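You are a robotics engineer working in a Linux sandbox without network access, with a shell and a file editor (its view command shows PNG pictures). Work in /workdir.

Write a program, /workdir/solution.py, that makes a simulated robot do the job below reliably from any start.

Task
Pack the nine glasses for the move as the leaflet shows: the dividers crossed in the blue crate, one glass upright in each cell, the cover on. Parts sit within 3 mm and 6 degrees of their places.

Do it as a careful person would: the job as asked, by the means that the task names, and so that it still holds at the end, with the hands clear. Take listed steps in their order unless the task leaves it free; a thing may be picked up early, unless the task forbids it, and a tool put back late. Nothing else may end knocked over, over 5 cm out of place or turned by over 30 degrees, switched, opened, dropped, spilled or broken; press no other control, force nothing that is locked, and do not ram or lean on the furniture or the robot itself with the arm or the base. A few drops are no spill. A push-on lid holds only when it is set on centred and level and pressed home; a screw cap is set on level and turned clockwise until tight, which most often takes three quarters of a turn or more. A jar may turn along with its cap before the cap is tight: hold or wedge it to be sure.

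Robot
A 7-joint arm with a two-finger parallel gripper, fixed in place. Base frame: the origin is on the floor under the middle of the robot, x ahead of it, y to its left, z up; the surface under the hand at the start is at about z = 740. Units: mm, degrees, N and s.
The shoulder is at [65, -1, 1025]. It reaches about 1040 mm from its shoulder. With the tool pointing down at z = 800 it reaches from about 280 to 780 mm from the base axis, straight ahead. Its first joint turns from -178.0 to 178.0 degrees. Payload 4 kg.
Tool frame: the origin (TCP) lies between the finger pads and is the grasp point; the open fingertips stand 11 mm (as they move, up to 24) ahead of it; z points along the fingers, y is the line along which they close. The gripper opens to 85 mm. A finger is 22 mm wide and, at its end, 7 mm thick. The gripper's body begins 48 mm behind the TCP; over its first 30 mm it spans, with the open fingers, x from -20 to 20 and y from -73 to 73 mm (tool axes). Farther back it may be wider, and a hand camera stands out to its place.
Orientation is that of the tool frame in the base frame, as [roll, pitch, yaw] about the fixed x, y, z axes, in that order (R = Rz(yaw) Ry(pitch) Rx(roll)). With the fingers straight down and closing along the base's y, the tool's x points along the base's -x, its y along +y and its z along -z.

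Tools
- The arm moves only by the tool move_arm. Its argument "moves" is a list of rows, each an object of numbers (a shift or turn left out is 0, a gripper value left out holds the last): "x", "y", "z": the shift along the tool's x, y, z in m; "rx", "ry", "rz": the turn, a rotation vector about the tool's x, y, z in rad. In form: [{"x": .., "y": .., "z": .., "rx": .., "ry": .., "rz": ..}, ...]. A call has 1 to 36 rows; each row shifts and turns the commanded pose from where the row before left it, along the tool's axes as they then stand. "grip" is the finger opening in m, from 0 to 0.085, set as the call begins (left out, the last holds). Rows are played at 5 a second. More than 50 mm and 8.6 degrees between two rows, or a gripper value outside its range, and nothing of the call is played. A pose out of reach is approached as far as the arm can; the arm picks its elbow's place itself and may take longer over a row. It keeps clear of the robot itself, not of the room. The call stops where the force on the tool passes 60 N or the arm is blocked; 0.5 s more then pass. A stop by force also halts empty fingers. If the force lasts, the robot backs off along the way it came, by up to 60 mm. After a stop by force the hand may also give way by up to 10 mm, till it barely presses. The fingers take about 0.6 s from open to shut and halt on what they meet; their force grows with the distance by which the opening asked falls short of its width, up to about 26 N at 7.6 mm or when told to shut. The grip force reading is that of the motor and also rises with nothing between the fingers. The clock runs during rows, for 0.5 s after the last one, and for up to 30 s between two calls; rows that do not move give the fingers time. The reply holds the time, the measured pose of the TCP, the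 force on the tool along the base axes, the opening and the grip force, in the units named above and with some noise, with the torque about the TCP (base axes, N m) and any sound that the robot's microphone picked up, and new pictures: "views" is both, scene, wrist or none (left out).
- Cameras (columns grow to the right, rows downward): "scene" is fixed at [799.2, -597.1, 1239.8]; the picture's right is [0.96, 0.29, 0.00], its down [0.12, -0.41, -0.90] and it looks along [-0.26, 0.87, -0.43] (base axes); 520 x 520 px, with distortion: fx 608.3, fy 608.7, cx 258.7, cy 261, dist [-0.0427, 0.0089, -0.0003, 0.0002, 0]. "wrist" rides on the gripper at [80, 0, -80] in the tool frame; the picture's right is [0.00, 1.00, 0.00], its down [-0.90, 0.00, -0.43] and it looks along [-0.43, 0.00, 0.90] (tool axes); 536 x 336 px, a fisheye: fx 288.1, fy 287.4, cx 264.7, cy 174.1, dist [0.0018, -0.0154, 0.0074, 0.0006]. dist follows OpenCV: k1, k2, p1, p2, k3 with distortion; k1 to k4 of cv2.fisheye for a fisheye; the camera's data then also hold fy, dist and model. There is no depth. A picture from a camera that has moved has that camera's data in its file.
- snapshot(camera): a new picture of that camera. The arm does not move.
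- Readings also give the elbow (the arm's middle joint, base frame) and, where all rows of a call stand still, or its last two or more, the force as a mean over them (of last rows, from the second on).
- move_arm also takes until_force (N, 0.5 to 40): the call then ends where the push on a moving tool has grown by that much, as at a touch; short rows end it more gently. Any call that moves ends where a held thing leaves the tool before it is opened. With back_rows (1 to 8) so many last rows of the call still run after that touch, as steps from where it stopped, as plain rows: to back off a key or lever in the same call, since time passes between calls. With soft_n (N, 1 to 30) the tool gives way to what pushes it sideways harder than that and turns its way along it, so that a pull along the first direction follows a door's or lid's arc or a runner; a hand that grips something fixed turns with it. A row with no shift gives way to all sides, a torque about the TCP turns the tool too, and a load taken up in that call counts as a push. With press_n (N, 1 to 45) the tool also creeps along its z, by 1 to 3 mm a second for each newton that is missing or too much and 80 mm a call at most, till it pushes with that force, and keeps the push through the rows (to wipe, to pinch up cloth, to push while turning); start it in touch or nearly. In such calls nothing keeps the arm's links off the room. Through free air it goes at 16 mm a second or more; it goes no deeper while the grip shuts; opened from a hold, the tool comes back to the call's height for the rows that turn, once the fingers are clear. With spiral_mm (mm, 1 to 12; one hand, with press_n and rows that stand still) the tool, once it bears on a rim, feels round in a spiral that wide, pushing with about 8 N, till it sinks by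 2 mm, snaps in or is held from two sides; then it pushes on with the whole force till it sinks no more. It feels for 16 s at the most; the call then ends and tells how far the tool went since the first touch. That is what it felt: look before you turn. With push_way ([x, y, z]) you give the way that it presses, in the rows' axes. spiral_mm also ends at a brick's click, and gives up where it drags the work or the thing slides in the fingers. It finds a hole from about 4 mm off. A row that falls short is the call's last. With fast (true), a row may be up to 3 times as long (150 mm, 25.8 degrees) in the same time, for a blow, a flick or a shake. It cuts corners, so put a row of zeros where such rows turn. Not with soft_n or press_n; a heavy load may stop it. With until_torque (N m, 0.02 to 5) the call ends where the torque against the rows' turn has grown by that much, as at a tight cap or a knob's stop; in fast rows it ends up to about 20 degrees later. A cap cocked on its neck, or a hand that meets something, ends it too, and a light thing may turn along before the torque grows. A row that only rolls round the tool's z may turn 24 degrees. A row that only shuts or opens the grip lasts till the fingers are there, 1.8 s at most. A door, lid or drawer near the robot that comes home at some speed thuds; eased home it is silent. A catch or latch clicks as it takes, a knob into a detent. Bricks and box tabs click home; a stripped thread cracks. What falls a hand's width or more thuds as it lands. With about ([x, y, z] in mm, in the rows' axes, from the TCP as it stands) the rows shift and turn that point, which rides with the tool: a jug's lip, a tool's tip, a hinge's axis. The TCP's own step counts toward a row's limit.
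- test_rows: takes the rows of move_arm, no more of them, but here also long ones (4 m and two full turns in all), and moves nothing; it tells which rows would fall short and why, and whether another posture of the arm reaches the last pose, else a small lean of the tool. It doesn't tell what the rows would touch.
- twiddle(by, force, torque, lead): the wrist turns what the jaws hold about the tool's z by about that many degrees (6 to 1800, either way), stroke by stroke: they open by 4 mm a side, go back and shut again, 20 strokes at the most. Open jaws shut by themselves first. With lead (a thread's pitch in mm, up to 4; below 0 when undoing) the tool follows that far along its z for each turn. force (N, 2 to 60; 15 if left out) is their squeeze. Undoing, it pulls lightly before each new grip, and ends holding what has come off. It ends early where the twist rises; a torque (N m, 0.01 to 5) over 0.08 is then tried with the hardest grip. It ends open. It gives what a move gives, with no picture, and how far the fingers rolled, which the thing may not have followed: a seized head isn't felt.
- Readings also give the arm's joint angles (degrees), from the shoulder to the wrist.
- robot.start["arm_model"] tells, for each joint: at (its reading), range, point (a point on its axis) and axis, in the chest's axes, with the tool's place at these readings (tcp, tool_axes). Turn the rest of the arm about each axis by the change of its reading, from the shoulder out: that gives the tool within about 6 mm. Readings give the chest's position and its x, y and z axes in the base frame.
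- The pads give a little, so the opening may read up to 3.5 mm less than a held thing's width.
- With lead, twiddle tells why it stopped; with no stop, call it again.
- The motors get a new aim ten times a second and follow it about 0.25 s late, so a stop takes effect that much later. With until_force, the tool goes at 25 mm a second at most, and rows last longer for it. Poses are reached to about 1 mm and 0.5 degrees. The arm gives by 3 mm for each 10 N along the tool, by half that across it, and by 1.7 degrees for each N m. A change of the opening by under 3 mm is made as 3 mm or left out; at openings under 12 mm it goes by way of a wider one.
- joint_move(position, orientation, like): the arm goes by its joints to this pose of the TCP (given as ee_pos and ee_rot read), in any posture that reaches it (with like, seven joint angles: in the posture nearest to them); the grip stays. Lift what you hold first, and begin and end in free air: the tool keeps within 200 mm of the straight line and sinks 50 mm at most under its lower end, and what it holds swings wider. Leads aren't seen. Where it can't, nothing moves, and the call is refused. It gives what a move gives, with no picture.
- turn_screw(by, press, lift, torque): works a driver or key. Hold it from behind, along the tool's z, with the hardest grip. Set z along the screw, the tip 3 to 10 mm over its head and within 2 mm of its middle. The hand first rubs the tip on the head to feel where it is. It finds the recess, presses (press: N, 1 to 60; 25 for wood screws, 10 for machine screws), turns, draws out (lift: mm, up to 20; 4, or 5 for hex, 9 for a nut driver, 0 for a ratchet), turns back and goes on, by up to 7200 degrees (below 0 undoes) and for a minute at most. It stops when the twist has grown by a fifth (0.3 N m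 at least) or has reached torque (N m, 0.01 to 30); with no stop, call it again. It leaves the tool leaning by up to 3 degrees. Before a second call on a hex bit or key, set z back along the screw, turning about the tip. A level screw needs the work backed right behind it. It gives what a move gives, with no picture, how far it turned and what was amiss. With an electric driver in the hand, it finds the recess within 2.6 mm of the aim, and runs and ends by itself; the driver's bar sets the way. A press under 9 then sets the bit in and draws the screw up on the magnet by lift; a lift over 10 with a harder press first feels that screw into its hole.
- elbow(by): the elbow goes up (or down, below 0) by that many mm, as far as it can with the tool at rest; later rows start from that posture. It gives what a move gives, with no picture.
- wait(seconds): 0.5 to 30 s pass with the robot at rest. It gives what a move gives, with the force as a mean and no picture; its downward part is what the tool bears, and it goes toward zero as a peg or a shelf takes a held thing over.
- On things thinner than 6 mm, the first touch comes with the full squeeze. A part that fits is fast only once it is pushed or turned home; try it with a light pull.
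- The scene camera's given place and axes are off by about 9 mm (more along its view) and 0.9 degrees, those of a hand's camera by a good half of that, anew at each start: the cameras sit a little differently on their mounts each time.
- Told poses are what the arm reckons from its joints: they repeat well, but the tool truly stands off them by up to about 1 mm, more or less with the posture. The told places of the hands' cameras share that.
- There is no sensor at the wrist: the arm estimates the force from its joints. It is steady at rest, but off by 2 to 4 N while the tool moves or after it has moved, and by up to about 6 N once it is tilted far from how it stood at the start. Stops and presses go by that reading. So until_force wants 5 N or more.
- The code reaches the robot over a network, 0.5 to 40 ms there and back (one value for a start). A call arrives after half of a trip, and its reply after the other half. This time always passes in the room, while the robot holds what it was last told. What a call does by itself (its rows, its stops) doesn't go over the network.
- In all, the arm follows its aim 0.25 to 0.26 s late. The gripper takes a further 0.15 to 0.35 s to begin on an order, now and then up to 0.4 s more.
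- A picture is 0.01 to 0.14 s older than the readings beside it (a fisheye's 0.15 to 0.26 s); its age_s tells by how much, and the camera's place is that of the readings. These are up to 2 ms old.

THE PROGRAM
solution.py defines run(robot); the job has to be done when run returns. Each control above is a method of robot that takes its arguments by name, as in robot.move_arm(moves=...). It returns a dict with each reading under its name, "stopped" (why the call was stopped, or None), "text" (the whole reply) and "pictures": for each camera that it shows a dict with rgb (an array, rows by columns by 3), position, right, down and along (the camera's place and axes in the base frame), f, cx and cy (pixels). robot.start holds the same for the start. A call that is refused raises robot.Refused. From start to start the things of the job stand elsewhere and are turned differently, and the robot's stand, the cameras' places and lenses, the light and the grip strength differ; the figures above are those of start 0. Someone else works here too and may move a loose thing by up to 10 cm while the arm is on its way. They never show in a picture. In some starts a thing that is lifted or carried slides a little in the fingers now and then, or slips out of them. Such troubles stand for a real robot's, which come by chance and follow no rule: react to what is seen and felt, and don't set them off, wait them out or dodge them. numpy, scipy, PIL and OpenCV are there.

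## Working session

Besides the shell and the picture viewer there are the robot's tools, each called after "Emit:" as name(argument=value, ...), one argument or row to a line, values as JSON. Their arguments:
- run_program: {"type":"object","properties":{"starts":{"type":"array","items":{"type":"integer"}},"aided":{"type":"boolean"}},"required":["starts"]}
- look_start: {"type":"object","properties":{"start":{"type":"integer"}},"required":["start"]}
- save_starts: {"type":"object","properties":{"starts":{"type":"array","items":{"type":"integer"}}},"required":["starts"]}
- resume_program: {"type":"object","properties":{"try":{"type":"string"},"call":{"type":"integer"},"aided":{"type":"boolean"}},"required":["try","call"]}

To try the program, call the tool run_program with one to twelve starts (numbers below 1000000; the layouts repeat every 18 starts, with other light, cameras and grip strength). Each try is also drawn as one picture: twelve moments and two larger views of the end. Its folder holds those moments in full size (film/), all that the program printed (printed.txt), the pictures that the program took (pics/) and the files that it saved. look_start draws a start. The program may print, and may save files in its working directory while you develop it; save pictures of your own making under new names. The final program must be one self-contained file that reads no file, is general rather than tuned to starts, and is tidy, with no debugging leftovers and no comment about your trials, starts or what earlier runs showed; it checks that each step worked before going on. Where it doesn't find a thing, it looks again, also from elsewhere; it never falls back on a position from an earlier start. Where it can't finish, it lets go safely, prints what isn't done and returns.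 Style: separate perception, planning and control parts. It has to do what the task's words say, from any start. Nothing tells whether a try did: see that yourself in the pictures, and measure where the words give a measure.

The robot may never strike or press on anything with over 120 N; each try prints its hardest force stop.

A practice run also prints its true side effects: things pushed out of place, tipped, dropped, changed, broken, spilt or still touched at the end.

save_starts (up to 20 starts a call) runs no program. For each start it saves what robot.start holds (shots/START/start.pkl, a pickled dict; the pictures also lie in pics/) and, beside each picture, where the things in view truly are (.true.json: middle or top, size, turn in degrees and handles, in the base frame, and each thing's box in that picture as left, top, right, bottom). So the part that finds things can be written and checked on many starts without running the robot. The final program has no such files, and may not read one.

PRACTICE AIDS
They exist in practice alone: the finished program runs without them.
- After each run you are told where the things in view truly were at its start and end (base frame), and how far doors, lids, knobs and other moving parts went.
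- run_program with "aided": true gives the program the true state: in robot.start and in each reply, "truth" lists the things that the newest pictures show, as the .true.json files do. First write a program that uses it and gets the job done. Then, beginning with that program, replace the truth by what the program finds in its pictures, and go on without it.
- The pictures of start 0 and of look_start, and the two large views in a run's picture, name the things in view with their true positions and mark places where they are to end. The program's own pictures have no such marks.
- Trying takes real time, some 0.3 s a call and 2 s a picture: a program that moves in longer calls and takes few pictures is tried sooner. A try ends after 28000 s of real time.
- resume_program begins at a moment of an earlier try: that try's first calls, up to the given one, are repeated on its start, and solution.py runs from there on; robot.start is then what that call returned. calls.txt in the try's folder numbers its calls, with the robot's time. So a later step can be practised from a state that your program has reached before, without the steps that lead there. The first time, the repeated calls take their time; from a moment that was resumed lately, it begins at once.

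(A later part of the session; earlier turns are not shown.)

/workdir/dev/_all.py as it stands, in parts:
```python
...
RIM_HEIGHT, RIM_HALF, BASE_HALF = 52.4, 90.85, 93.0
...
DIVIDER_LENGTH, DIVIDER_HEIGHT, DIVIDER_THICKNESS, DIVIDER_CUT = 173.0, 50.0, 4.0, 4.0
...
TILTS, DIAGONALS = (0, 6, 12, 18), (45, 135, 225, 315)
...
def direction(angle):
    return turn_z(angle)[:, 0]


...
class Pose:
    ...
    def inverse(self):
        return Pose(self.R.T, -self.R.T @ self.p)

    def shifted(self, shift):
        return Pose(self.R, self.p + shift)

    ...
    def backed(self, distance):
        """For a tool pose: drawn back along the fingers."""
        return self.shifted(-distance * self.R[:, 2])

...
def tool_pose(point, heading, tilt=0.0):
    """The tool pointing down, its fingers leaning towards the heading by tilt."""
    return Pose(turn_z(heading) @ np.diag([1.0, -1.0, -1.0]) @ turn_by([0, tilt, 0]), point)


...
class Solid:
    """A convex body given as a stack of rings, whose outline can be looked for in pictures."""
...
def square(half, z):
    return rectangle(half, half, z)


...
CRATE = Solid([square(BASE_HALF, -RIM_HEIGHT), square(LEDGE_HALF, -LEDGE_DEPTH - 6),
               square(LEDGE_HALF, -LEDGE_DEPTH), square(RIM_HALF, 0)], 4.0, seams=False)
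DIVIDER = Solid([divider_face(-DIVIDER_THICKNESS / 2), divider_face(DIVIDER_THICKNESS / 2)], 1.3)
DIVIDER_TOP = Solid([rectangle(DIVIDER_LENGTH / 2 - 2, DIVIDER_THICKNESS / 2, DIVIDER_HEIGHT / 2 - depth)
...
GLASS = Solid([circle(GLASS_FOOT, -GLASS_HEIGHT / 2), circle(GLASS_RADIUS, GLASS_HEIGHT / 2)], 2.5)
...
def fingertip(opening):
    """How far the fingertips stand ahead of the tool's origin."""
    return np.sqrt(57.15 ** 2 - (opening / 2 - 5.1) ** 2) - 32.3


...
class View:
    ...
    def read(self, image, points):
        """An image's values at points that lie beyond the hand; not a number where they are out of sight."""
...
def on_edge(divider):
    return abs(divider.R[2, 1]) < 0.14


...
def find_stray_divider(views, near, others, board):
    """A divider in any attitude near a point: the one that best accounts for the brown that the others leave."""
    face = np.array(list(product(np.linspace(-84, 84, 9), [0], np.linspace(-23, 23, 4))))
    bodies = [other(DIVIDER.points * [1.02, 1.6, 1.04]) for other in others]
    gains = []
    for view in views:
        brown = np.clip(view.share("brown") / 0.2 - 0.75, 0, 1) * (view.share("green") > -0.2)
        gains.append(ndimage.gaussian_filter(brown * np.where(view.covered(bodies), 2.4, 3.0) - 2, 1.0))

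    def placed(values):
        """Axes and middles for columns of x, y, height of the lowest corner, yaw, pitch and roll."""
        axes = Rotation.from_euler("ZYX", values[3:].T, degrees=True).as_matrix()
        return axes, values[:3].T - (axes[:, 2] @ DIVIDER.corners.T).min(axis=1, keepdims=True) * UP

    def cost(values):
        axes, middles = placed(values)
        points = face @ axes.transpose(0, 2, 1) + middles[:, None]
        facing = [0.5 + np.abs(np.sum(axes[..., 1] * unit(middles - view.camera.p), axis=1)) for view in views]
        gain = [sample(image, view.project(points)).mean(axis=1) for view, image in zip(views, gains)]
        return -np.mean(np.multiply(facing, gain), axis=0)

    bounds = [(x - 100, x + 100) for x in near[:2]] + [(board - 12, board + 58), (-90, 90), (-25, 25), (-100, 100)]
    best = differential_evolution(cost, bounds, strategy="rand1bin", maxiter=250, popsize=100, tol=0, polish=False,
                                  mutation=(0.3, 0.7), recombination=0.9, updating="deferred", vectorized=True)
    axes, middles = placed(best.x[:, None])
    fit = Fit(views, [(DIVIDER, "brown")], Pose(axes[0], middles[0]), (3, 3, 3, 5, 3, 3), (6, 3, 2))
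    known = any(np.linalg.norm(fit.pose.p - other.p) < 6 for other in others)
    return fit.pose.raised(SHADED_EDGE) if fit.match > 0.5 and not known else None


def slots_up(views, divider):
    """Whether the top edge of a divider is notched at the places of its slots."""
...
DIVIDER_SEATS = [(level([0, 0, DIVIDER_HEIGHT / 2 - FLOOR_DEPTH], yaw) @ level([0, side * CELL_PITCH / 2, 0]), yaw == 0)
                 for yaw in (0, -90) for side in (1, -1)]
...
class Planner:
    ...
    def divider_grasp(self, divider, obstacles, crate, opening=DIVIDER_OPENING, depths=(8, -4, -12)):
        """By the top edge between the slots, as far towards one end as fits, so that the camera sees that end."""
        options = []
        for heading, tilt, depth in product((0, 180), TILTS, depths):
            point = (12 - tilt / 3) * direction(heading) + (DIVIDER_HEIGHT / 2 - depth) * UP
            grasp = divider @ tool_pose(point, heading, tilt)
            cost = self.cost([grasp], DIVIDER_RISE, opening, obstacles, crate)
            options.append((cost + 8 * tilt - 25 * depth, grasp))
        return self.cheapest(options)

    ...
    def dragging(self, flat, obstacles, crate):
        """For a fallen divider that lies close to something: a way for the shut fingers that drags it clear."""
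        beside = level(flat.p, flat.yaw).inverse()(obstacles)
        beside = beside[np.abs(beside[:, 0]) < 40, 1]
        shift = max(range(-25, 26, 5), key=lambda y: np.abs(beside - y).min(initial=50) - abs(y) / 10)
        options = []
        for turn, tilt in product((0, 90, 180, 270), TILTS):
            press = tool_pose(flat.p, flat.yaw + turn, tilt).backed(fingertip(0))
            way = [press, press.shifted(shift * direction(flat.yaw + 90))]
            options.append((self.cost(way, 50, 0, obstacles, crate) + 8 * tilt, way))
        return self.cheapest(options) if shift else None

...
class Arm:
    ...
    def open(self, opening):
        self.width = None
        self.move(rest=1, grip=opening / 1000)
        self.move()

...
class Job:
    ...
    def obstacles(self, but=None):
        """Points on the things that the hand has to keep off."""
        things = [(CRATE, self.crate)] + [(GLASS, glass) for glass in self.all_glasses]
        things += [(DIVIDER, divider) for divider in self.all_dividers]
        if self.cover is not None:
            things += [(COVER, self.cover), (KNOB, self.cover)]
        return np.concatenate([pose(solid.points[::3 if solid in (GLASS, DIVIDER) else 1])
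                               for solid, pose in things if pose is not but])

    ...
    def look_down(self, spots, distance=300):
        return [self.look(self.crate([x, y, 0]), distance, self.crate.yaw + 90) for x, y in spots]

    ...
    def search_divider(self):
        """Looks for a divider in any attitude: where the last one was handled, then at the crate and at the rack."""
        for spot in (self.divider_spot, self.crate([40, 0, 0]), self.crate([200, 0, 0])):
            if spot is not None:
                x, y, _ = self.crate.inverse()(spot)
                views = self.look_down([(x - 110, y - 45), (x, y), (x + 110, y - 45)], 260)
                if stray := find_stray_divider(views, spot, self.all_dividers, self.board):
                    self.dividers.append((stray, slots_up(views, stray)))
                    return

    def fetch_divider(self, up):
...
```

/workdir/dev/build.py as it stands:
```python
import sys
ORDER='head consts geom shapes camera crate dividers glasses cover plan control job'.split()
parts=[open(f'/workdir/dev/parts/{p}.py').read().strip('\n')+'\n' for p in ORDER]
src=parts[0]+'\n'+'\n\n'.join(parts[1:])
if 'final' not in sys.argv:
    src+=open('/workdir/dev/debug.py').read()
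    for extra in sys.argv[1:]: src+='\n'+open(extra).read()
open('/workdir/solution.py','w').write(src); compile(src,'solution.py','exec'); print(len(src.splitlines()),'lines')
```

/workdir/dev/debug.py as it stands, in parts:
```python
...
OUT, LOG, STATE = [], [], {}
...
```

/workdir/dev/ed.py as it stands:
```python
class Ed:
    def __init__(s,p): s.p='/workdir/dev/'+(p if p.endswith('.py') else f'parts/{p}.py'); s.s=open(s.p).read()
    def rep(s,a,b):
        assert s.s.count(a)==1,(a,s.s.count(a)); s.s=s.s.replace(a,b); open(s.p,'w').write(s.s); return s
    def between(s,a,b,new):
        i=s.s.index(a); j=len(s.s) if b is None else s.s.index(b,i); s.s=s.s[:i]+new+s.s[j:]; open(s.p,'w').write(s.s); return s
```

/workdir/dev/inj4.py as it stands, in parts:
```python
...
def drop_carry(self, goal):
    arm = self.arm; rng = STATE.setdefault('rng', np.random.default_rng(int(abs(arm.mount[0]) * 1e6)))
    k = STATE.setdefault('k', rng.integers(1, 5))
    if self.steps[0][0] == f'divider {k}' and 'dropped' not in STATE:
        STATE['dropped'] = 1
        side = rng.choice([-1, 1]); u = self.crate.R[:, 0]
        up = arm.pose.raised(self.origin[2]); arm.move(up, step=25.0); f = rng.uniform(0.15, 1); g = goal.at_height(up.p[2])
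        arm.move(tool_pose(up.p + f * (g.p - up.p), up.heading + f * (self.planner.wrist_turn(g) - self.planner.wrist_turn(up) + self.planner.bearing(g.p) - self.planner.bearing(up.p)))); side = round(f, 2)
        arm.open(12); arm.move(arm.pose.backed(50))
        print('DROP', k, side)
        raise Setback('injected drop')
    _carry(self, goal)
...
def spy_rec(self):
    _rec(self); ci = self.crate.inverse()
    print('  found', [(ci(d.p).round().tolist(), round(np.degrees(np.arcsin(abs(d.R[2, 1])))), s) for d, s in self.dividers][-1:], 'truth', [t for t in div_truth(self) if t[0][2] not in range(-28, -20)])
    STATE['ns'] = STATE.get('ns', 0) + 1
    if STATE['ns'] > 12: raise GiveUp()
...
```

View /workdir/v/m.png

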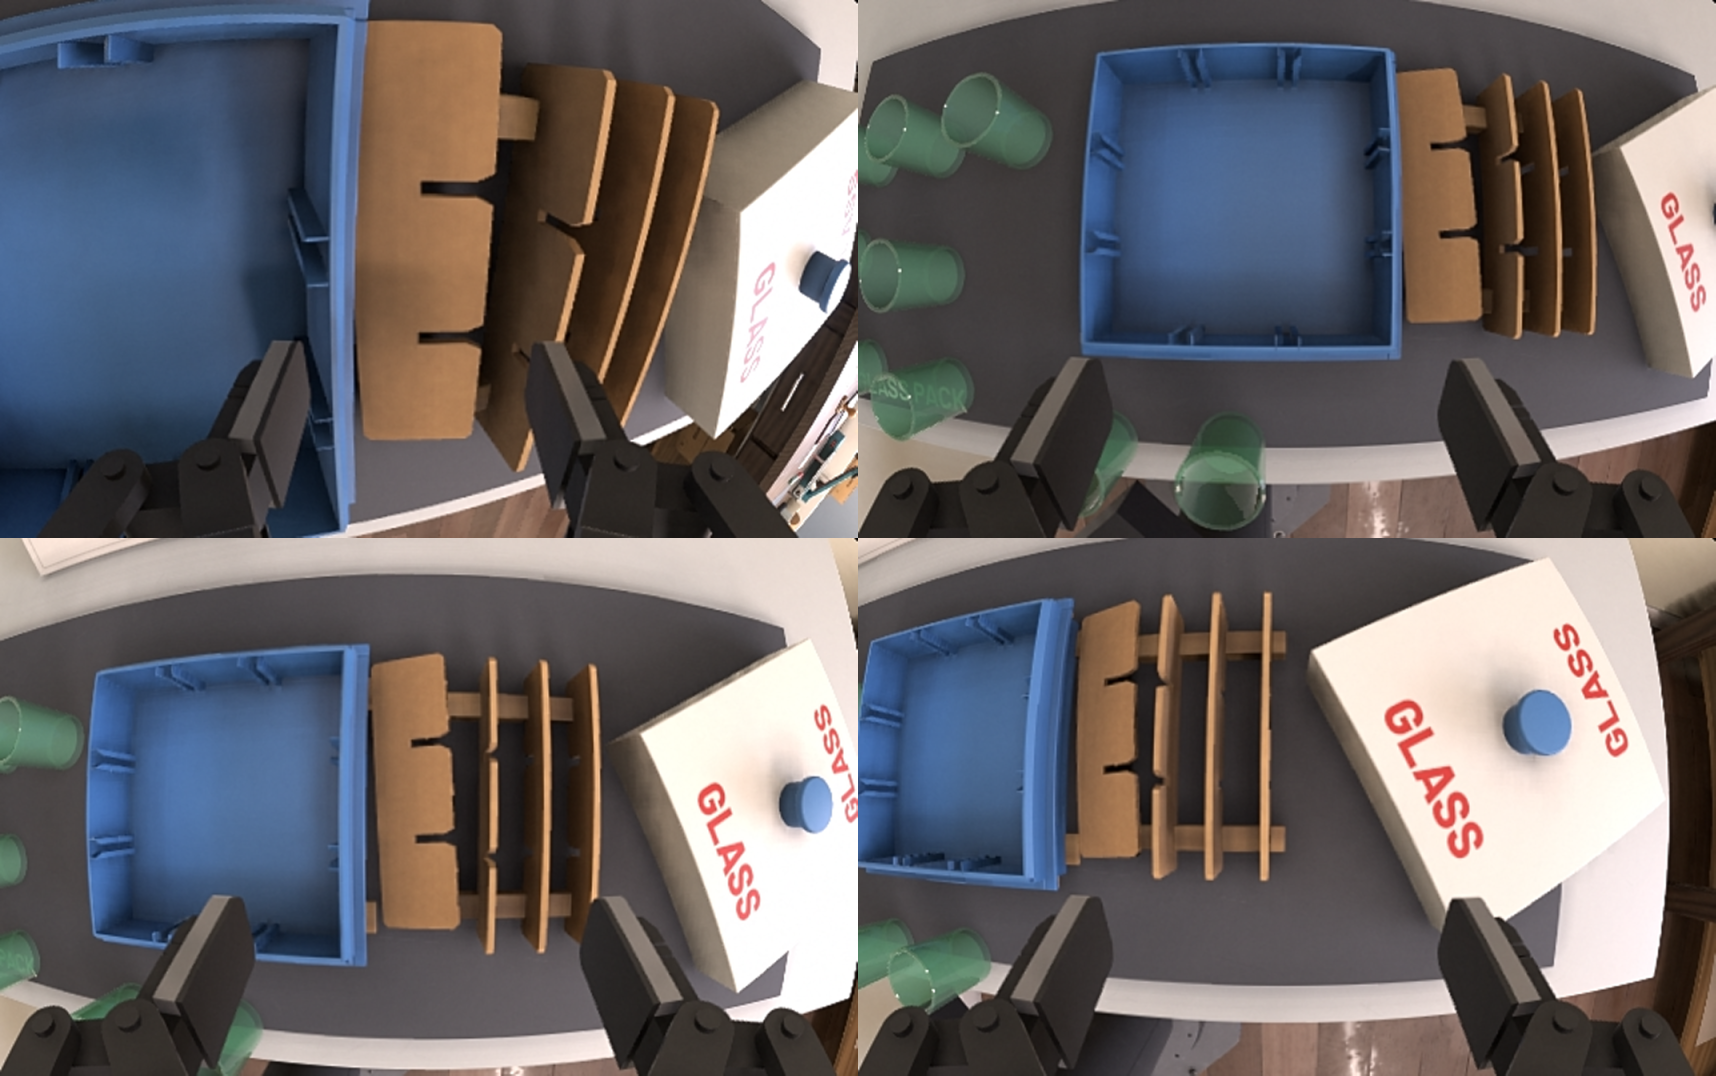

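```bash
cd /workdir/dev; python - <<'E'
from ed import Ed
Ed('shapes').rep('''DIVIDER = Solid(''','''CRATE_WALLS = Solid([square(RIM_HALF, -depth) for depth in range(45, 0, -7)], 8.0, seams=False)
DIVIDER = Solid(''')
j=Ed('job')
j.rep('things = [(CRATE, self.crate)] + [(GLASS','things = [(CRATE, self.crate), (CRATE_WALLS, self.crate)] + [(GLASS')
j.rep('''        for spot in (self.divider_spot, self.crate([40, 0, 0]), self.crate([200, 0, 0])):
            if spot is not None:
                x, y, _ = self.crate.inverse()(spot)
                views = self.look_down([(x - 110, y - 45), (x, y), (x + 110, y - 45)], 260)
                if stray := find_stray_divider(views, spot, self.all_dividers, self.board):
                    self.dividers.append((stray, slots_up(views, stray)))
                    return
''','''        self.dividers = [item for item in self.dividers if on_edge(item[0])]
        for spot in (self.divider_spot, self.crate([40, 0, 0]), self.crate([200, 0, 0])):
            if spot is not None and len(self.all_dividers) < len(DIVIDER_SEATS):
                x, y, _ = self.crate.inverse()(spot)
                views = self.look_down([(x - 110, y - 45), (x, y), (x + 110, y - 45)], 260)
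                if stray := find_stray_divider(views, spot, self.all_dividers, self.board):
                    self.dividers.append((stray, slots_up(views, stray)))
                    return
''')
Ed('dividers').rep('''    known = any(np.linalg.norm(fit.pose.p - other.p) < 6 for other in others)
''','''    known = any(np.all(np.abs(other.inverse()(fit.pose(face))[:, 1:]) < (5, 36)) for other in others)
''')
p=Ed('plan')
p.rep('''        options = []
        for turn, tilt in product((0, 90, 180, 270), TILTS):
            press = tool_pose(flat.p, flat.yaw + turn, tilt).backed(fingertip(0))
            way = [press, press.shifted(shift * direction(flat.yaw + 90))]
''','''        spot, across, options = flat.p, direction(flat.yaw + 90), []
        if flat.R[2, 2] < 0.7:
            spot = flat([0, np.copysign(DIVIDER_HEIGHT / 2, flat.R[2, 1]), DIVIDER_THICKNESS / 2])
            shift = -np.copysign(30, flat.R[2, 1])
            spot += shift / 10 * across
        for turn, tilt in product((0, 90, 180, 270), TILTS):
            press = tool_pose(spot, flat.yaw + turn, tilt).backed(fingertip(0))
            way = [press, press.shifted(shift * across)]
''')
p.rep('''drags it clear."""
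''','''drags it clear.

        One that leans steeply is dragged over by its upper edge.
        """
''')
E
python - <<'E'
from ed import Ed
s=open('/workdir/dev/inj4.py').read()
s=s.replace("k = STATE.setdefault('k', rng.integers(1, 5))","k = STATE.setdefault('k', FIX.get(int(self.crate.p[0] // 20), (rng.integers(1, 5),))[0])").replace("f = rng.uniform(0.15, 1);","f = FIX.get(int(self.crate.p[0] // 20), (0, rng.uniform(0.15, 1)))[1];")
open('/workdir/dev/inj6.py','w').write("FIX = {20: (1, 0.18), 23: (3, 0.41)}\n"+s)
E
python build.py inj6.py
```

```text
1715 lines
```

Emit:
run_program(
  starts=[41,43,37,42,45,47],
  aided=true,
)

```text
start 41: the program ran to its end; ended at 452 s after 244 calls; force stops 0; side effects: none; picture: runs/021_start41/film.png
truly, at the start (base frame, mm): card divider middle [504.0, 210.0, 777.0], turned 45.0 degrees; card divider middle [526.0, 188.0, 777.0], turned 45.0 degrees; card divider middle [548.0, 166.0, 777.0], turned 45.0 degrees; card divider middle [570.0, 144.0, 777.0], turned 45.0 degrees; juice glass middle [62.0, 464.0, 791.0], turned 146.0 degrees; juice glass middle [122.0, 548.0, 791.0], turned -128.0 degrees; juice glass middle [204.0, 586.0, 791.0], turned -45.0 degrees; juice glass middle [134.0, 382.0, 791.0], turned -55.0 degrees; juice glass middle [195.0, 448.0, 791.0], turned -81.0 degrees; juice glass middle [263.0, 526.0, 791.0], turned -45.0 degrees; juice glass middle [215.0, 262.0, 791.0], turned 92.0 degrees; juice glass middle [281.0, 199.0, 791.0], turned -134.0 degrees; juice glass middle [322.0, 467.0, 791.0], turned -45.0 degrees; crate cover middle [684.0, 36.0, 794.0], turned 73.0 degrees; glass crate middle [403.0, 311.0, 779.0], turned -45.0 degrees; black work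 board middle [428.0, 286.0, 754.0], turned -45.0 degrees
truly, at the end (base frame, mm): card divider middle [482.0, 230.0, 772.0], turned 45.0 degrees; card divider middle [526.0, 188.0, 777.0], turned 45.0 degrees; card divider middle [548.0, 166.0, 777.0], turned 45.0 degrees; card divider middle [570.0, 144.0, 777.0], turned 45.0 degrees; juice glass middle [62.0, 464.0, 791.0], turned 146.0 degrees; juice glass middle [122.0, 548.0, 791.0], turned -128.0 degrees; juice glass middle [204.0, 586.0, 791.0], turned -45.0 degrees; juice glass middle [134.0, 382.0, 791.0], turned -55.0 degrees; juice glass middle [195.0, 448.0, 791.0], turned -81.0 degrees; juice glass middle [263.0, 526.0, 791.0], turned -45.0 degrees; juice glass middle [215.0, 262.0, 791.0], turned 92.0 degrees; juice glass middle [281.0, 199.0, 791.0], turned -134.0 degrees; juice glass middle [322.0, 467.0, 791.0], turned -45.0 degrees; crate cover middle [684.0, 36.0, 794.0], turned 73.0 degrees; black work board middle [428.0, 286.0, 754.0], turned -45.0 degrees; glass crate middle [402.0, 312.0, 779.0], turned -45.0 degrees
DROP 1 0.18
divider 1: injected drop
  found [([111.0, -1.0, -31.0], 36, True)] truth [([113.0, -1.0, -30.0], 45.0, 37)]
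  found [([112.0, -1.0, -30.0], 35, True)] truth [([112.0, -0.0, -30.0], 45.0, 38)]
  found [([113.0, -1.0, -31.0], 37, True)] truth [([113.0, -1.0, -31.0], 45.0, 40)]
  found [([113.0, -1.0, -32.0], 38, True)] truth [([113.0, -2.0, -31.0], 45.0, 40)]
  found [([113.0, -1.0, -32.0], 38, True)] truth [([113.0, -2.0, -31.0], 45.0, 40)]
  found [([113.0, -1.0, -32.0], 38, True)] truth [([113.0, -2.0, -31.0], 45.0, 40)]
divider 1: the divider does not come to stand
  found [([115.0, -1.0, -32.0], 39, True)] truth [([115.0, -1.0, -31.0], 45.0, 40)]
  found [([115.0, -1.0, -33.0], 39, True)] truth [([115.0, -1.0, -31.0], 45.0, 40)]
  found [([115.0, -2.0, -32.0], 39, True)] truth [([115.0, -1.0, -31.0], 45.0, 40)]
  found [([115.0, -1.0, -32.0], 39, True)] truth [([115.0, -1.0, -31.0], 45.0, 40)]
  found [([115.0, -2.0, -32.0], 39, True)] truth [([115.0, -1.0, -31.0], 45.0, 40)]
  found [([115.0, -1.0, -32.0], 40, True)] truth [([115.0, -1.0, -31.0], 45.0, 40)]
divider 1: the divider does not come to stand
  found [([113.0, -1.0, -32.0], 39, True)] truth [([113.0, -1.0, -31.0], 45.0, 40)]
Not done: divider 1, divider 2, divider 3, divider 4, glass 1, glass 2, glass 3, glass 4, glass 5, glass 6, glass 7, glass 8, glass 9, checking the cells, the cover
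time 451.8 j7 134.5 pics 96

start 43: the program ran to its end; ended at 240 s after 162 calls; force stops 0; side effects: none; picture: runs/021_start43/film.png
truly, at the start (base frame, mm): card divider middle [575.0, 210.0, 777.0], turned 45.0 degrees; card divider middle [597.0, 188.0, 777.0], turned 45.0 degrees; card divider middle [619.0, 166.0, 777.0], turned 45.0 degrees; card divider middle [641.0, 144.0, 777.0], turned 45.0 degrees; juice glass middle [168.0, 452.0, 791.0], turned -126.0 degrees; juice glass middle [122.0, 514.0, 791.0], turned 62.0 degrees; juice glass middle [276.0, 663.0, 791.0], turned -57.0 degrees; juice glass middle [242.0, 386.0, 791.0], turned -35.0 degrees; juice glass middle [274.0, 467.0, 791.0], turned -45.0 degrees; juice glass middle [334.0, 526.0, 791.0], turned -45.0 degrees; juice glass middle [386.0, 188.0, 791.0], turned -60.0 degrees; juice glass middle [108.0, 618.0, 764.0], turned -136.0 degrees; juice glass middle [328.0, 407.0, 791.0], turned -146.0 degrees; crate cover middle [745.0, 7.0, 794.0], turned -49.0 degrees; glass crate middle [474.0, 311.0, 779.0], turned -45.0 degrees; black work board middle [499.0, 286.0, 754.0], turned -45.0 degrees
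truly, at the end (base frame, mm): card divider middle [495.0, 333.0, 782.0], turned -45.0 degrees; card divider middle [452.0, 290.0, 782.0], turned -45.0 degrees; card divider middle [494.0, 290.0, 782.0], turned 45.0 degrees; card divider middle [453.0, 332.0, 782.0], turned 45.0 degrees; juice glass middle [168.0, 452.0, 791.0], turned -126.0 degrees; juice glass middle [122.0, 514.0, 791.0], turned 62.0 degrees; juice glass middle [276.0, 663.0, 791.0], turned -57.0 degrees; juice glass middle [242.0, 386.0, 791.0], turned -35.0 degrees; juice glass middle [274.0, 467.0, 791.0], turned -45.0 degrees; juice glass middle [334.0, 526.0, 791.0], turned -45.0 degrees; juice glass middle [386.0, 188.0, 791.0], turned -60.0 degrees; juice glass middle [108.0, 618.0, 764.0], turned -136.0 degrees; juice glass middle [328.0, 407.0, 791.0], turned -146.0 degrees; crate cover middle [745.0, 7.0, 794.0], turned -49.0 degrees; glass crate middle [474.0, 312.0, 779.0], turned -45.0 degrees; black work board middle [499.0, 286.0, 754.0], turned -45.0 degrees
DROP 3 0.41
divider 3: injected drop
  found [([133.0, -0.0, -11.0], 0, False)] truth [([134.0, -1.0, -10.0], 45.0, 180)]
dividers [([-0.0, 29.0, -21.0], -45.0, 0), ([-0.0, -32.0, -21.0], -45.0, 0), ([30.0, -2.0, -21.0], 45.0, 180), ([-29.0, -2.0, -21.0], 45.0, 180)]
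Not done: glass 1
time 240.2 j7 136.8 pics 41

start 37: the program ran to its end; ended at 329 s after 212 calls; force stops 0; side effects: none; picture: runs/021_start37/film.png
truly, at the start (base frame, mm): card divider middle [716.0, 139.0, 777.0], turned 45.0 degrees; card divider middle [738.0, 118.0, 777.0], turned 45.0 degrees; card divider middle [760.0, 96.0, 777.0], turned 45.0 degrees; card divider middle [782.0, 74.0, 777.0], turned 45.0 degrees; juice glass middle [363.0, 541.0, 791.0], turned -128.0 degrees; juice glass middle [321.0, 478.0, 791.0], turned -119.0 degrees; juice glass middle [419.0, 599.0, 791.0], turned 59.0 degrees; juice glass middle [356.0, 337.0, 791.0], turned -45.0 degrees; juice glass middle [419.0, 379.0, 791.0], turned 140.0 degrees; juice glass middle [475.0, 455.0, 791.0], turned -45.0 degrees; juice glass middle [172.0, 464.0, 764.0], turned -131.0 degrees; juice glass middle [400.0, 276.0, 791.0], turned -9.0 degrees; juice glass middle [534.0, 396.0, 791.0], turned -45.0 degrees; crate cover middle [870.0, -63.0, 794.0], turned 161.0 degrees; glass crate middle [615.0, 241.0, 779.0], turned -45.0 degrees; black work board middle [640.0, 216.0, 754.0], turned -45.0 degrees
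truly, at the end (base frame, mm): card divider middle [636.0, 261.0, 782.0], turned -45.0 degrees; card divider middle [594.0, 220.0, 782.0], turned -45.0 degrees; card divider middle [636.0, 220.0, 782.0], turned 45.0 degrees; card divider middle [594.0, 262.0, 782.0], turned 45.0 degrees; juice glass middle [363.0, 541.0, 791.0], turned -128.0 degrees; juice glass middle [321.0, 478.0, 791.0], turned -119.0 degrees; juice glass middle [419.0, 599.0, 791.0], turned 59.0 degrees; juice glass middle [356.0, 337.0, 791.0], turned -45.0 degrees; juice glass middle [419.0, 379.0, 791.0], turned 140.0 degrees; juice glass middle [475.0, 455.0, 791.0], turned -45.0 degrees; juice glass middle [172.0, 464.0, 764.0], turned -131.0 degrees; juice glass middle [400.0, 276.0, 791.0], turned -9.0 degrees; juice glass middle [535.0, 396.0, 791.0], turned -45.0 degrees; crate cover middle [870.0, -63.0, 794.0], turned 161.0 degrees; glass crate middle [615.0, 241.0, 779.0], turned -45.0 degrees; black work board middle [640.0, 216.0, 754.0], turned -45.0 degrees
DROP 1 0.45
divider 1: injected drop
  found [([49.0, -13.0, -11.0], 67, True)] truth [([48.0, -12.0, -10.0], -29.0, 82)]
  found [([404.0, -133.0, 6.0], 89, True)] truth [([403.0, -132.0, 8.0], -19.0, 90)]
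dividers [([-2.0, 30.0, -22.0], -45.0, 0), ([-2.0, -29.0, -22.0], -45.0, 0), ([27.0, 1.0, -22.0], 45.0, 180), ([-32.0, 1.0, -22.0], 45.0, 180)]
Not done: glass 1
time 328.9 j7 121.2 pics 50

start 42: the program ran to its end; ended at 312 s after 207 calls; force stops 0; side effects: none; picture: runs/021_start42/film.png
truly, at the start (base frame, mm): card divider middle [610.0, 175.0, 777.0], turned 45.0 degrees; card divider middle [632.0, 153.0, 777.0], turned 45.0 degrees; card divider middle [654.0, 131.0, 777.0], turned 45.0 degrees; card divider middle [676.0, 109.0, 777.0], turned 45.0 degrees; juice glass middle [158.0, 474.0, 791.0], turned 165.0 degrees; juice glass middle [250.0, 491.0, 791.0], turned -45.0 degrees; juice glass middle [310.0, 550.0, 791.0], turned -45.0 degrees; juice glass middle [209.0, 397.0, 791.0], turned 170.0 degrees; juice glass middle [310.0, 431.0, 791.0], turned -45.0 degrees; juice glass middle [369.0, 491.0, 791.0], turned -45.0 degrees; juice glass middle [355.0, 347.0, 791.0], turned -100.0 degrees; juice glass middle [191.0, 629.0, 764.0], turned -141.0 degrees; juice glass middle [428.0, 431.0, 791.0], turned -45.0 degrees; crate cover middle [764.0, -48.0, 794.0], turned 80.0 degrees; glass crate middle [509.0, 276.0, 779.0], turned -45.0 degrees; black work board middle [534.0, 251.0, 754.0], turned -45.0 degrees
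truly, at the end (base frame, mm): card divider middle [530.0, 297.0, 782.0], turned -45.0 degrees; card divider middle [488.0, 255.0, 782.0], turned -45.0 degrees; card divider middle [530.0, 255.0, 782.0], turned 45.0 degrees; card divider middle [487.0, 296.0, 782.0], turned 45.0 degrees; juice glass middle [158.0, 474.0, 791.0], turned 165.0 degrees; juice glass middle [250.0, 491.0, 791.0], turned -45.0 degrees; juice glass middle [310.0, 550.0, 791.0], turned -45.0 degrees; juice glass middle [209.0, 397.0, 791.0], turned 170.0 degrees; juice glass middle [310.0, 431.0, 791.0], turned -45.0 degrees; juice glass middle [369.0, 491.0, 791.0], turned -45.0 degrees; juice glass middle [355.0, 347.0, 791.0], turned -100.0 degrees; juice glass middle [191.0, 629.0, 764.0], turned -141.0 degrees; juice glass middle [428.0, 431.0, 791.0], turned -45.0 degrees; crate cover middle [764.0, -48.0, 794.0], turned 80.0 degrees; glass crate middle [509.0, 276.0, 779.0], turned -45.0 degrees; black work board middle [534.0, 251.0, 754.0], turned -45.0 degrees
DROP 4 0.36
divider 4: injected drop
  found [([167.0, -1.0, -35.0], 89, False)] truth [([168.0, -0.0, -34.0], 45.0, 90)]
  found [([432.0, -144.0, 6.0], 88, False)] truth [([432.0, -143.0, 8.0], -10.0, 90)]
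dividers [([0.0, 30.0, -22.0], -45.0, 0), ([0.0, -29.0, -22.0], -45.0, 0), ([30.0, 1.0, -22.0], 45.0, 180), ([-30.0, -1.0, -22.0], 45.0, 180)]
Not done: glass 1
time 311.6 j7 130.6 pics 50

start 45: the program ran to its end; ended at 412 s after 236 calls; force stops 0; side effects: none; picture: runs/021_start45/film.png
truly, at the start (base frame, mm): card divider middle [646.0, 69.0, 777.0], turned 45.0 degrees; card divider middle [667.0, 47.0, 777.0], turned 45.0 degrees; card divider middle [689.0, 25.0, 777.0], turned 45.0 degrees; card divider middle [711.0, 3.0, 777.0], turned 45.0 degrees; juice glass middle [223.0, 296.0, 791.0], turned 74.0 degrees; juice glass middle [286.0, 385.0, 791.0], turned -45.0 degrees; juice glass middle [345.0, 444.0, 791.0], turned -45.0 degrees; juice glass middle [299.0, 233.0, 791.0], turned 95.0 degrees; juice glass middle [380.0, 304.0, 791.0], turned 156.0 degrees; juice glass middle [404.0, 385.0, 791.0], turned -45.0 degrees; juice glass middle [128.0, 433.0, 764.0], turned 12.0 degrees; juice glass middle [361.0, 131.0, 791.0], turned -70.0 degrees; juice glass middle [609.0, 303.0, 791.0], turned 139.0 degrees; crate cover middle [836.0, -82.0, 794.0], turned 123.0 degrees; glass crate middle [544.0, 170.0, 779.0], turned -45.0 degrees
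truly, at the end (base frame, mm): card divider middle [565.0, 154.0, 788.0], turned -17.0 degrees; card divider middle [670.0, 49.0, 777.0], turned 45.0 degrees; card divider middle [689.0, 25.0, 777.0], turned 45.0 degrees; card divider middle [711.0, 3.0, 777.0], turned 45.0 degrees; juice glass middle [223.0, 296.0, 791.0], turned 74.0 degrees; juice glass middle [286.0, 385.0, 791.0], turned -45.0 degrees; juice glass middle [345.0, 444.0, 791.0], turned -45.0 degrees; juice glass middle [299.0, 233.0, 791.0], turned 95.0 degrees; juice glass middle [380.0, 304.0, 791.0], turned 156.0 degrees; juice glass middle [404.0, 385.0, 791.0], turned -45.0 degrees; juice glass middle [128.0, 433.0, 764.0], turned 12.0 degrees; juice glass middle [361.0, 131.0, 791.0], turned -70.0 degrees; juice glass middle [609.0, 303.0, 791.0], turned 139.0 degrees; crate cover middle [836.0, -82.0, 794.0], turned 123.0 degrees; black work board middle [569.0, 145.0, 754.0], turned -45.0 degrees; glass crate middle [545.0, 170.0, 779.0], turned -45.0 degrees
DROP 1 0.71
divider 1: injected drop
  found [([29.0, 0.0, -16.0], 71, True)] truth [([28.0, -0.0, -16.0], -15.0, 86)]
divider 1: the part does not go all the way down
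  found [([26.0, 2.0, -17.0], 71, True)] truth [([25.0, 1.0, -17.0], -17.0, 87)]
divider 1: no divider that can be taken is in sight
  found [([33.0, 8.0, -13.0], 71, False)] truth [([23.0, 2.0, -17.0], -17.0, 87)]
  found [([24.0, 5.0, -17.0], 71, True)] truth [([23.0, 3.0, -17.0], -17.0, 88)]
divider 1: no divider that can be taken is in sight
  found [([24.0, 4.0, -16.0], 71, True)] truth [([23.0, 3.0, -17.0], -17.0, 88)]
divider 1: no divider that can be taken is in sight
  found [([25.0, 4.0, -16.0], 71, True)] truth [([25.0, 3.0, -17.0], -17.0, 88)]
divider 1: no divider that can be taken is in sight
  found [([21.0, 4.0, -16.0], 71, True)] truth [([21.0, 3.0, -17.0], -17.0, 88)]
divider 1: no divider that can be taken is in sight
  found [([26.0, 4.0, -17.0], 71, True)] truth [([25.0, 3.0, -17.0], -17.0, 88)]
divider 1: no divider that can be taken is in sight
  found [([25.0, 4.0, -17.0], 71, True)] truth [([24.0, 3.0, -17.0], -17.0, 88)]
divider 1: no divider that can be taken is in sight
  found [([22.0, 3.0, -16.0], 71, True)] truth [([22.0, 3.0, -17.0], -17.0, 88)]
divider 1: no divider that can be taken is in sight
Not done: divider 1, divider 2, divider 3, divider 4, glass 1, glass 2, glass 3, glass 4, glass 5, glass 6, glass 7, glass 8, glass 9, checking the cells, the cover
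time 412.0 j7 137.0 pics 98

start 47: the program ran to its end; ended at 458 s after 243 calls; force stops 0; side effects: none; picture: runs/021_start47/film.png
truly, at the start (base frame, mm): card divider middle [681.0, 175.0, 777.0], turned 45.0 degrees; card divider middle [703.0, 153.0, 777.0], turned 45.0 degrees; card divider middle [725.0, 131.0, 777.0], turned 45.0 degrees; card divider middle [747.0, 109.0, 777.0], turned 45.0 degrees; juice glass middle [250.0, 409.0, 791.0], turned 51.0 degrees; juice glass middle [326.0, 508.0, 791.0], turned 122.0 degrees; juice glass middle [380.0, 550.0, 791.0], turned -45.0 degrees; juice glass middle [321.0, 372.0, 791.0], turned -45.0 degrees; juice glass middle [380.0, 431.0, 791.0], turned -45.0 degrees; juice glass middle [440.0, 491.0, 791.0], turned -45.0 degrees; juice glass middle [164.0, 528.0, 764.0], turned -128.0 degrees; juice glass middle [516.0, 105.0, 791.0], turned 116.0 degrees; juice glass middle [295.0, 586.0, 779.0], turned 145.0 degrees; crate cover middle [837.0, -42.0, 794.0], turned -144.0 degrees; glass crate middle [580.0, 276.0, 779.0], turned -45.0 degrees; black work board middle [605.0, 251.0, 754.0], turned -45.0 degrees
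truly, at the end (base frame, mm): card divider middle [604.0, 242.0, 791.0], turned -16.0 degrees; card divider middle [703.0, 153.0, 777.0], turned 45.0 degrees; card divider middle [725.0, 131.0, 777.0], turned 45.0 degrees; card divider middle [747.0, 109.0, 777.0], turned 45.0 degrees; juice glass middle [250.0, 410.0, 791.0], turned 51.0 degrees; juice glass middle [326.0, 509.0, 791.0], turned 122.0 degrees; juice glass middle [380.0, 550.0, 791.0], turned -45.0 degrees; juice glass middle [321.0, 372.0, 791.0], turned -45.0 degrees; juice glass middle [380.0, 431.0, 791.0], turned -45.0 degrees; juice glass middle [440.0, 491.0, 791.0], turned -45.0 degrees; juice glass middle [164.0, 528.0, 764.0], turned -128.0 degrees; juice glass middle [516.0, 105.0, 791.0], turned 116.0 degrees; juice glass middle [295.0, 586.0, 779.0], turned 145.0 degrees; crate cover middle [837.0, -42.0, 794.0], turned -144.0 degrees; glass crate middle [581.0, 276.0, 779.0], turned -45.0 degrees; black work board middle [605.0, 251.0, 754.0], turned -45.0 degrees
DROP 1 0.6
divider 1: injected drop
  found [([42.0, -16.0, -13.0], 69, True)] truth [([43.0, -16.0, -11.0], -16.0, 83)]
  found [([41.0, -14.0, -13.0], 69, True)] truth [([42.0, -14.0, -11.0], -16.0, 83)]
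  found [([42.0, -14.0, -13.0], 69, True)] truth [([42.0, -14.0, -11.0], -16.0, 83)]
  found [([41.0, -14.0, -13.0], 69, True)] truth [([42.0, -13.0, -12.0], -16.0, 83)]
  found [([41.0, -13.0, -13.0], 69, True)] truth [([42.0, -13.0, -12.0], -16.0, 83)]
  found [([41.0, -12.0, -13.0], 69, True)] truth [([42.0, -12.0, -12.0], -16.0, 83)]
divider 1: the divider does not come to stand
  found [([42.0, -13.0, -13.0], 69, True)] truth [([42.0, -12.0, -12.0], -16.0, 83)]
  found [([41.0, -12.0, -13.0], 69, True)] truth [([42.0, -12.0, -12.0], -16.0, 83)]
  found [([41.0, -11.0, -13.0], 69, True)] truth [([42.0, -12.0, -12.0], -16.0, 83)]
  found [([41.0, -10.0, -14.0], 69, True)] truth [([42.0, -10.0, -12.0], -16.0, 84)]
  found [([41.0, -8.0, -13.0], 69, True)] truth [([42.0, -9.0, -12.0], -16.0, 84)]
  found [([41.0, -7.0, -14.0], 69, True)] truth [([42.0, -7.0, -12.0], -16.0, 84)]
divider 1: the divider does not come to stand
  found [([39.0, -8.0, -13.0], 69, True)] truth [([40.0, -8.0, -12.0], -16.0, 84)]
Not done: divider 1, divider 2, divider 3, divider 4, glass 1, glass 2, glass 3, glass 4, glass 5, glass 6, glass 7, glass 8, glass 9, checking the cells, the cover
time 457.5 j7 123.8 pics 96
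```

```bash
cd /workdir/runs; grep -H -E "left the tool|slipped" */out.txt | sed 's/out.txt: *//' | cut -c1-190; ls -d 00[7-9]* 01* 02* | wc -l
```

```text
006_start12/stopped in row 6: the held thing left the tool; the commanded pose is now the measured one
006_start12/LOST: t=282.6 p=[285.5 265.5 919.7] F=[-0.7  0.3 -0.9] op=3.1 stop=stopped in row 6: the held thing left the tool; the commanded pose is now the measured one 
006_start3/stopped in row 11: the held thing left the tool; the commanded pose is now the measured one
006_start3/LOST: t=155.0 p=[522.9 187.4 857.6] F=[ 0.4 -0.2 -2.7] op=0.0 stop=stopped in row 11: the held thing left the tool; the commanded pose is now the measured one 
006_start8/stopped in row 11: the held thing left the tool; the commanded pose is now the measured one
006_start8/LOST: t=155.6 p=[487.6 225.6 857. ] F=[-0.1 -1.2 -0.6] op=0.0 stop=stopped in row 11: the held thing left the tool; the commanded pose is now the measured one 
007_start1/call 63 t=104.6 let_go p=[723.9, 147.0, 879.3] F=[-1.7, -0.4, -0.2] op=0.0 stop=stopped in row 5: the held thing left the tool; the commande 
007_start2/call 87 t=139.8 set_divider/carry p=[663.8, 69.9, 881.9] F=[0.6, -0.8, -1.1] op=0.0 stop=stopped in row 5: the held thing left the tool; the commande 
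007_start2/divider 3: the part slipped out of the fingers
008_start12/call 112 t=186.8 set_divider/carry p=[698.4, 33.7, 887.8] F=[0.1, 0.2, -0.9] op=0.0 stop=stopped in row 5: the held thing left the tool; the commande 
008_start12/divider 3: the part slipped out of the fingers
008_start2/call 377 t=615.9 pack_glass/advance_glass/stand_up/carry p=[332.9, 382.7, 825.2] F=[-0.3, -1.4, -1.0] op=31.1 stop=stopped in row 2: the held thing left the tool; the commande 
008_start2/glass 7: the part slipped out of the fingers
009_start6/call 168 t=241.9 pack_glass/advance_glass/insert_glass/carry p=[429.7, 430.6, 925.0] F=[0.2, -1.6, 0.7] op=35.0 stop=stopped in row 5: the held thing left the tool; the commande 
009_start6/glass 2: the part slipped out of the fingers
010_start16/call 221 t=329.2 pack_glass/advance_glass/insert_glass/carry p=[333.0, 456.5, 923.7] F=[-1.0, 2.0, -2.3] op=27.5 stop=stopped in row 5: the held thing left the tool; the commande
010_start16/glass 5: the part slipped out of the fingers
010_start16/call 308 t=453.9 pack_glass/advance_glass/insert_glass/carry p=[227.4, 480.8, 924.0] F=[-0.7, 0.9, -1.7] op=34.9 stop=stopped in row 5: the held thing left the tool; the commande
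010_start16/glass 7: the part slipped out of the fingers
010_start20/call 63 t=111.8 set_divider/carry p=[641.3, 90.4, 887.9] F=[1.6, -0.5, -1.7] op=0.0 stop=stopped in row 5: the held thing left the tool; the commande 
010_start20/divider 2: the part slipped out of the fingers
011_start23/call 129 t=209.8 set_divider/bad_carry/carry p=[555.9, 175.3, 889.8] F=[1.3, -0.4, -0.8] op=0.0 stop=stopped in row 5: the held thing left the tool; the commande 
011_start23/divider 3: the part slipped out of the fingers
011_start31/call 603 t=874.0 pack_glass/fill_cell/advance_glass/insert_glass/bad_carry/carry p=[290.2, 495.5, 911.2] F=[-1.8, 0.1, -0.1] op=32.5 stop=stopped in row 5: the held thing left th
011_start31/glass 9: the part slipped out of the fingers
012_start45/call 41 t=78.5 set_divider/drop_carry/carry p=[655.6, 76.8, 891.2] F=[0.4, -0.4, -0.1] op=0.0 stop=stopped in row 5: the held thing left the tool; the commande 
012_start45/divider 1: the part slipped out of the fingers
013_start41/call 268 t=393.5 set_divider/drop_carry/carry p=[524.5, 179.5, 887.0] F=[0.7, 0.7, 0.9] op=0.0 stop=stopped in row 6: the held thing left the tool; the commande 
013_start41/divider 4: the part slipped out of the fingers
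016_start41/call 63 t=109.4 set_divider/drop_carry/carry p=[533.1, 196.3, 881.0] F=[0.6, 1.3, -0.2] op=0.0 stop=stopped in row 5: the held thing left the tool; the commande 
016_start41/divider 2: the part slipped out of the fingers
016_start41/call 142 t=224.1 set_divider/fetch_divider/advance_divider/lay_out_divider/drop_carry/carry p=[521.9, 191.5, 862.9] F=[1.3, 1.8, 1.6] op=17.6 stop=stopped in row 5: the held thin
016_start41/divider 3: the part slipped out of the fingers
016_start41/call 304 t=483.9 let_go p=[462.3, 248.7, 904.0] F=[-0.4, -0.1, -0.2] op=0.0 stop=stopped in row 7: the held thing left the tool; the commande 
72
```

```bash
cd /workdir/dev; python - <<'E'
from ed import Ed
p=Ed('plan')
p.rep('''        spot, across, options = flat.p, direction(flat.yaw + 90), []
        if flat.R[2, 2] < 0.7:
            spot = flat([0, np.copysign(DIVIDER_HEIGHT / 2, flat.R[2, 1]), DIVIDER_THICKNESS / 2])
            shift = -np.copysign(30, flat.R[2, 1])
            spot += shift / 10 * across
        for turn, tilt in product((0, 90, 180, 270), TILTS):
            press = tool_pose(spot, flat.yaw + turn, tilt).backed(fingertip(0))
            way = [press, press.shifted(shift * across)]
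''','''        options = []
        for turn, tilt in product((0, 90, 180, 270), TILTS):
            press = tool_pose(flat.p, flat.yaw + turn, tilt).backed(fingertip(0))
            way = [press, press.shifted(shift * direction(flat.yaw + 90))]
''')
p.rep('''drags it clear.

        One that leans steeply is dragged over by its upper edge.
        """
''','''drags it clear."""
''')
E
grep -h "not between the\|not betwee" ../runs/01[01]_start*/out.txt | grep "^ *fit" | awk '{print $2}' | sort -n | uniq -c | head -20; cat score.py; python build.py
```

```text
from lib import *
for f in sorted(glob.glob(f'/workdir/runs/{sys.argv[1]}_*/log.pkl')):
    r=f.split('/')[-2]; L=pickle.load(open(f,'rb'))
    def last(name,n):
        for l in L[::-1]:
            T=[t for t in l['truth'] or [] if name in t['name']]
            if len(T)>=n: return T
        return []
    K=last('glass crate',1)[0]; D=last('divider',4); G=last('juice',9); V=last('cover',1)
    C=level(K['centre'],K['yaw']); C=level(K['centre'],-45+wrap(K['yaw']+45,90)); inv=C.inverse()
    off=lambda ts,seats:[min(np.linalg.norm((inv(t['centre'])-s.p)[:2]) for s in seats) for t in ts]
    print(r,'div',np.round(off(D,[s for s,_ in DIVIDER_SEATS]),1),{t['centre'][2] for t in D},'glass',np.round(sorted(off(G,GLASS_SEATS))[-3:],1),{(t['centre'][2],t['tilt']) for t in G},
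          'cover',np.round(off(V,[COVER_PLACE]),1),[(t['centre'][2],wrap(t['yaw']-K['yaw'],90),t['tilt']) for t in V],
          'shifts',sum('shift_glass' in l['tag'] and 'go' in l['tag'] for l in L),sum('shift_cover' in l['tag'] for l in L))
1680 lines
```

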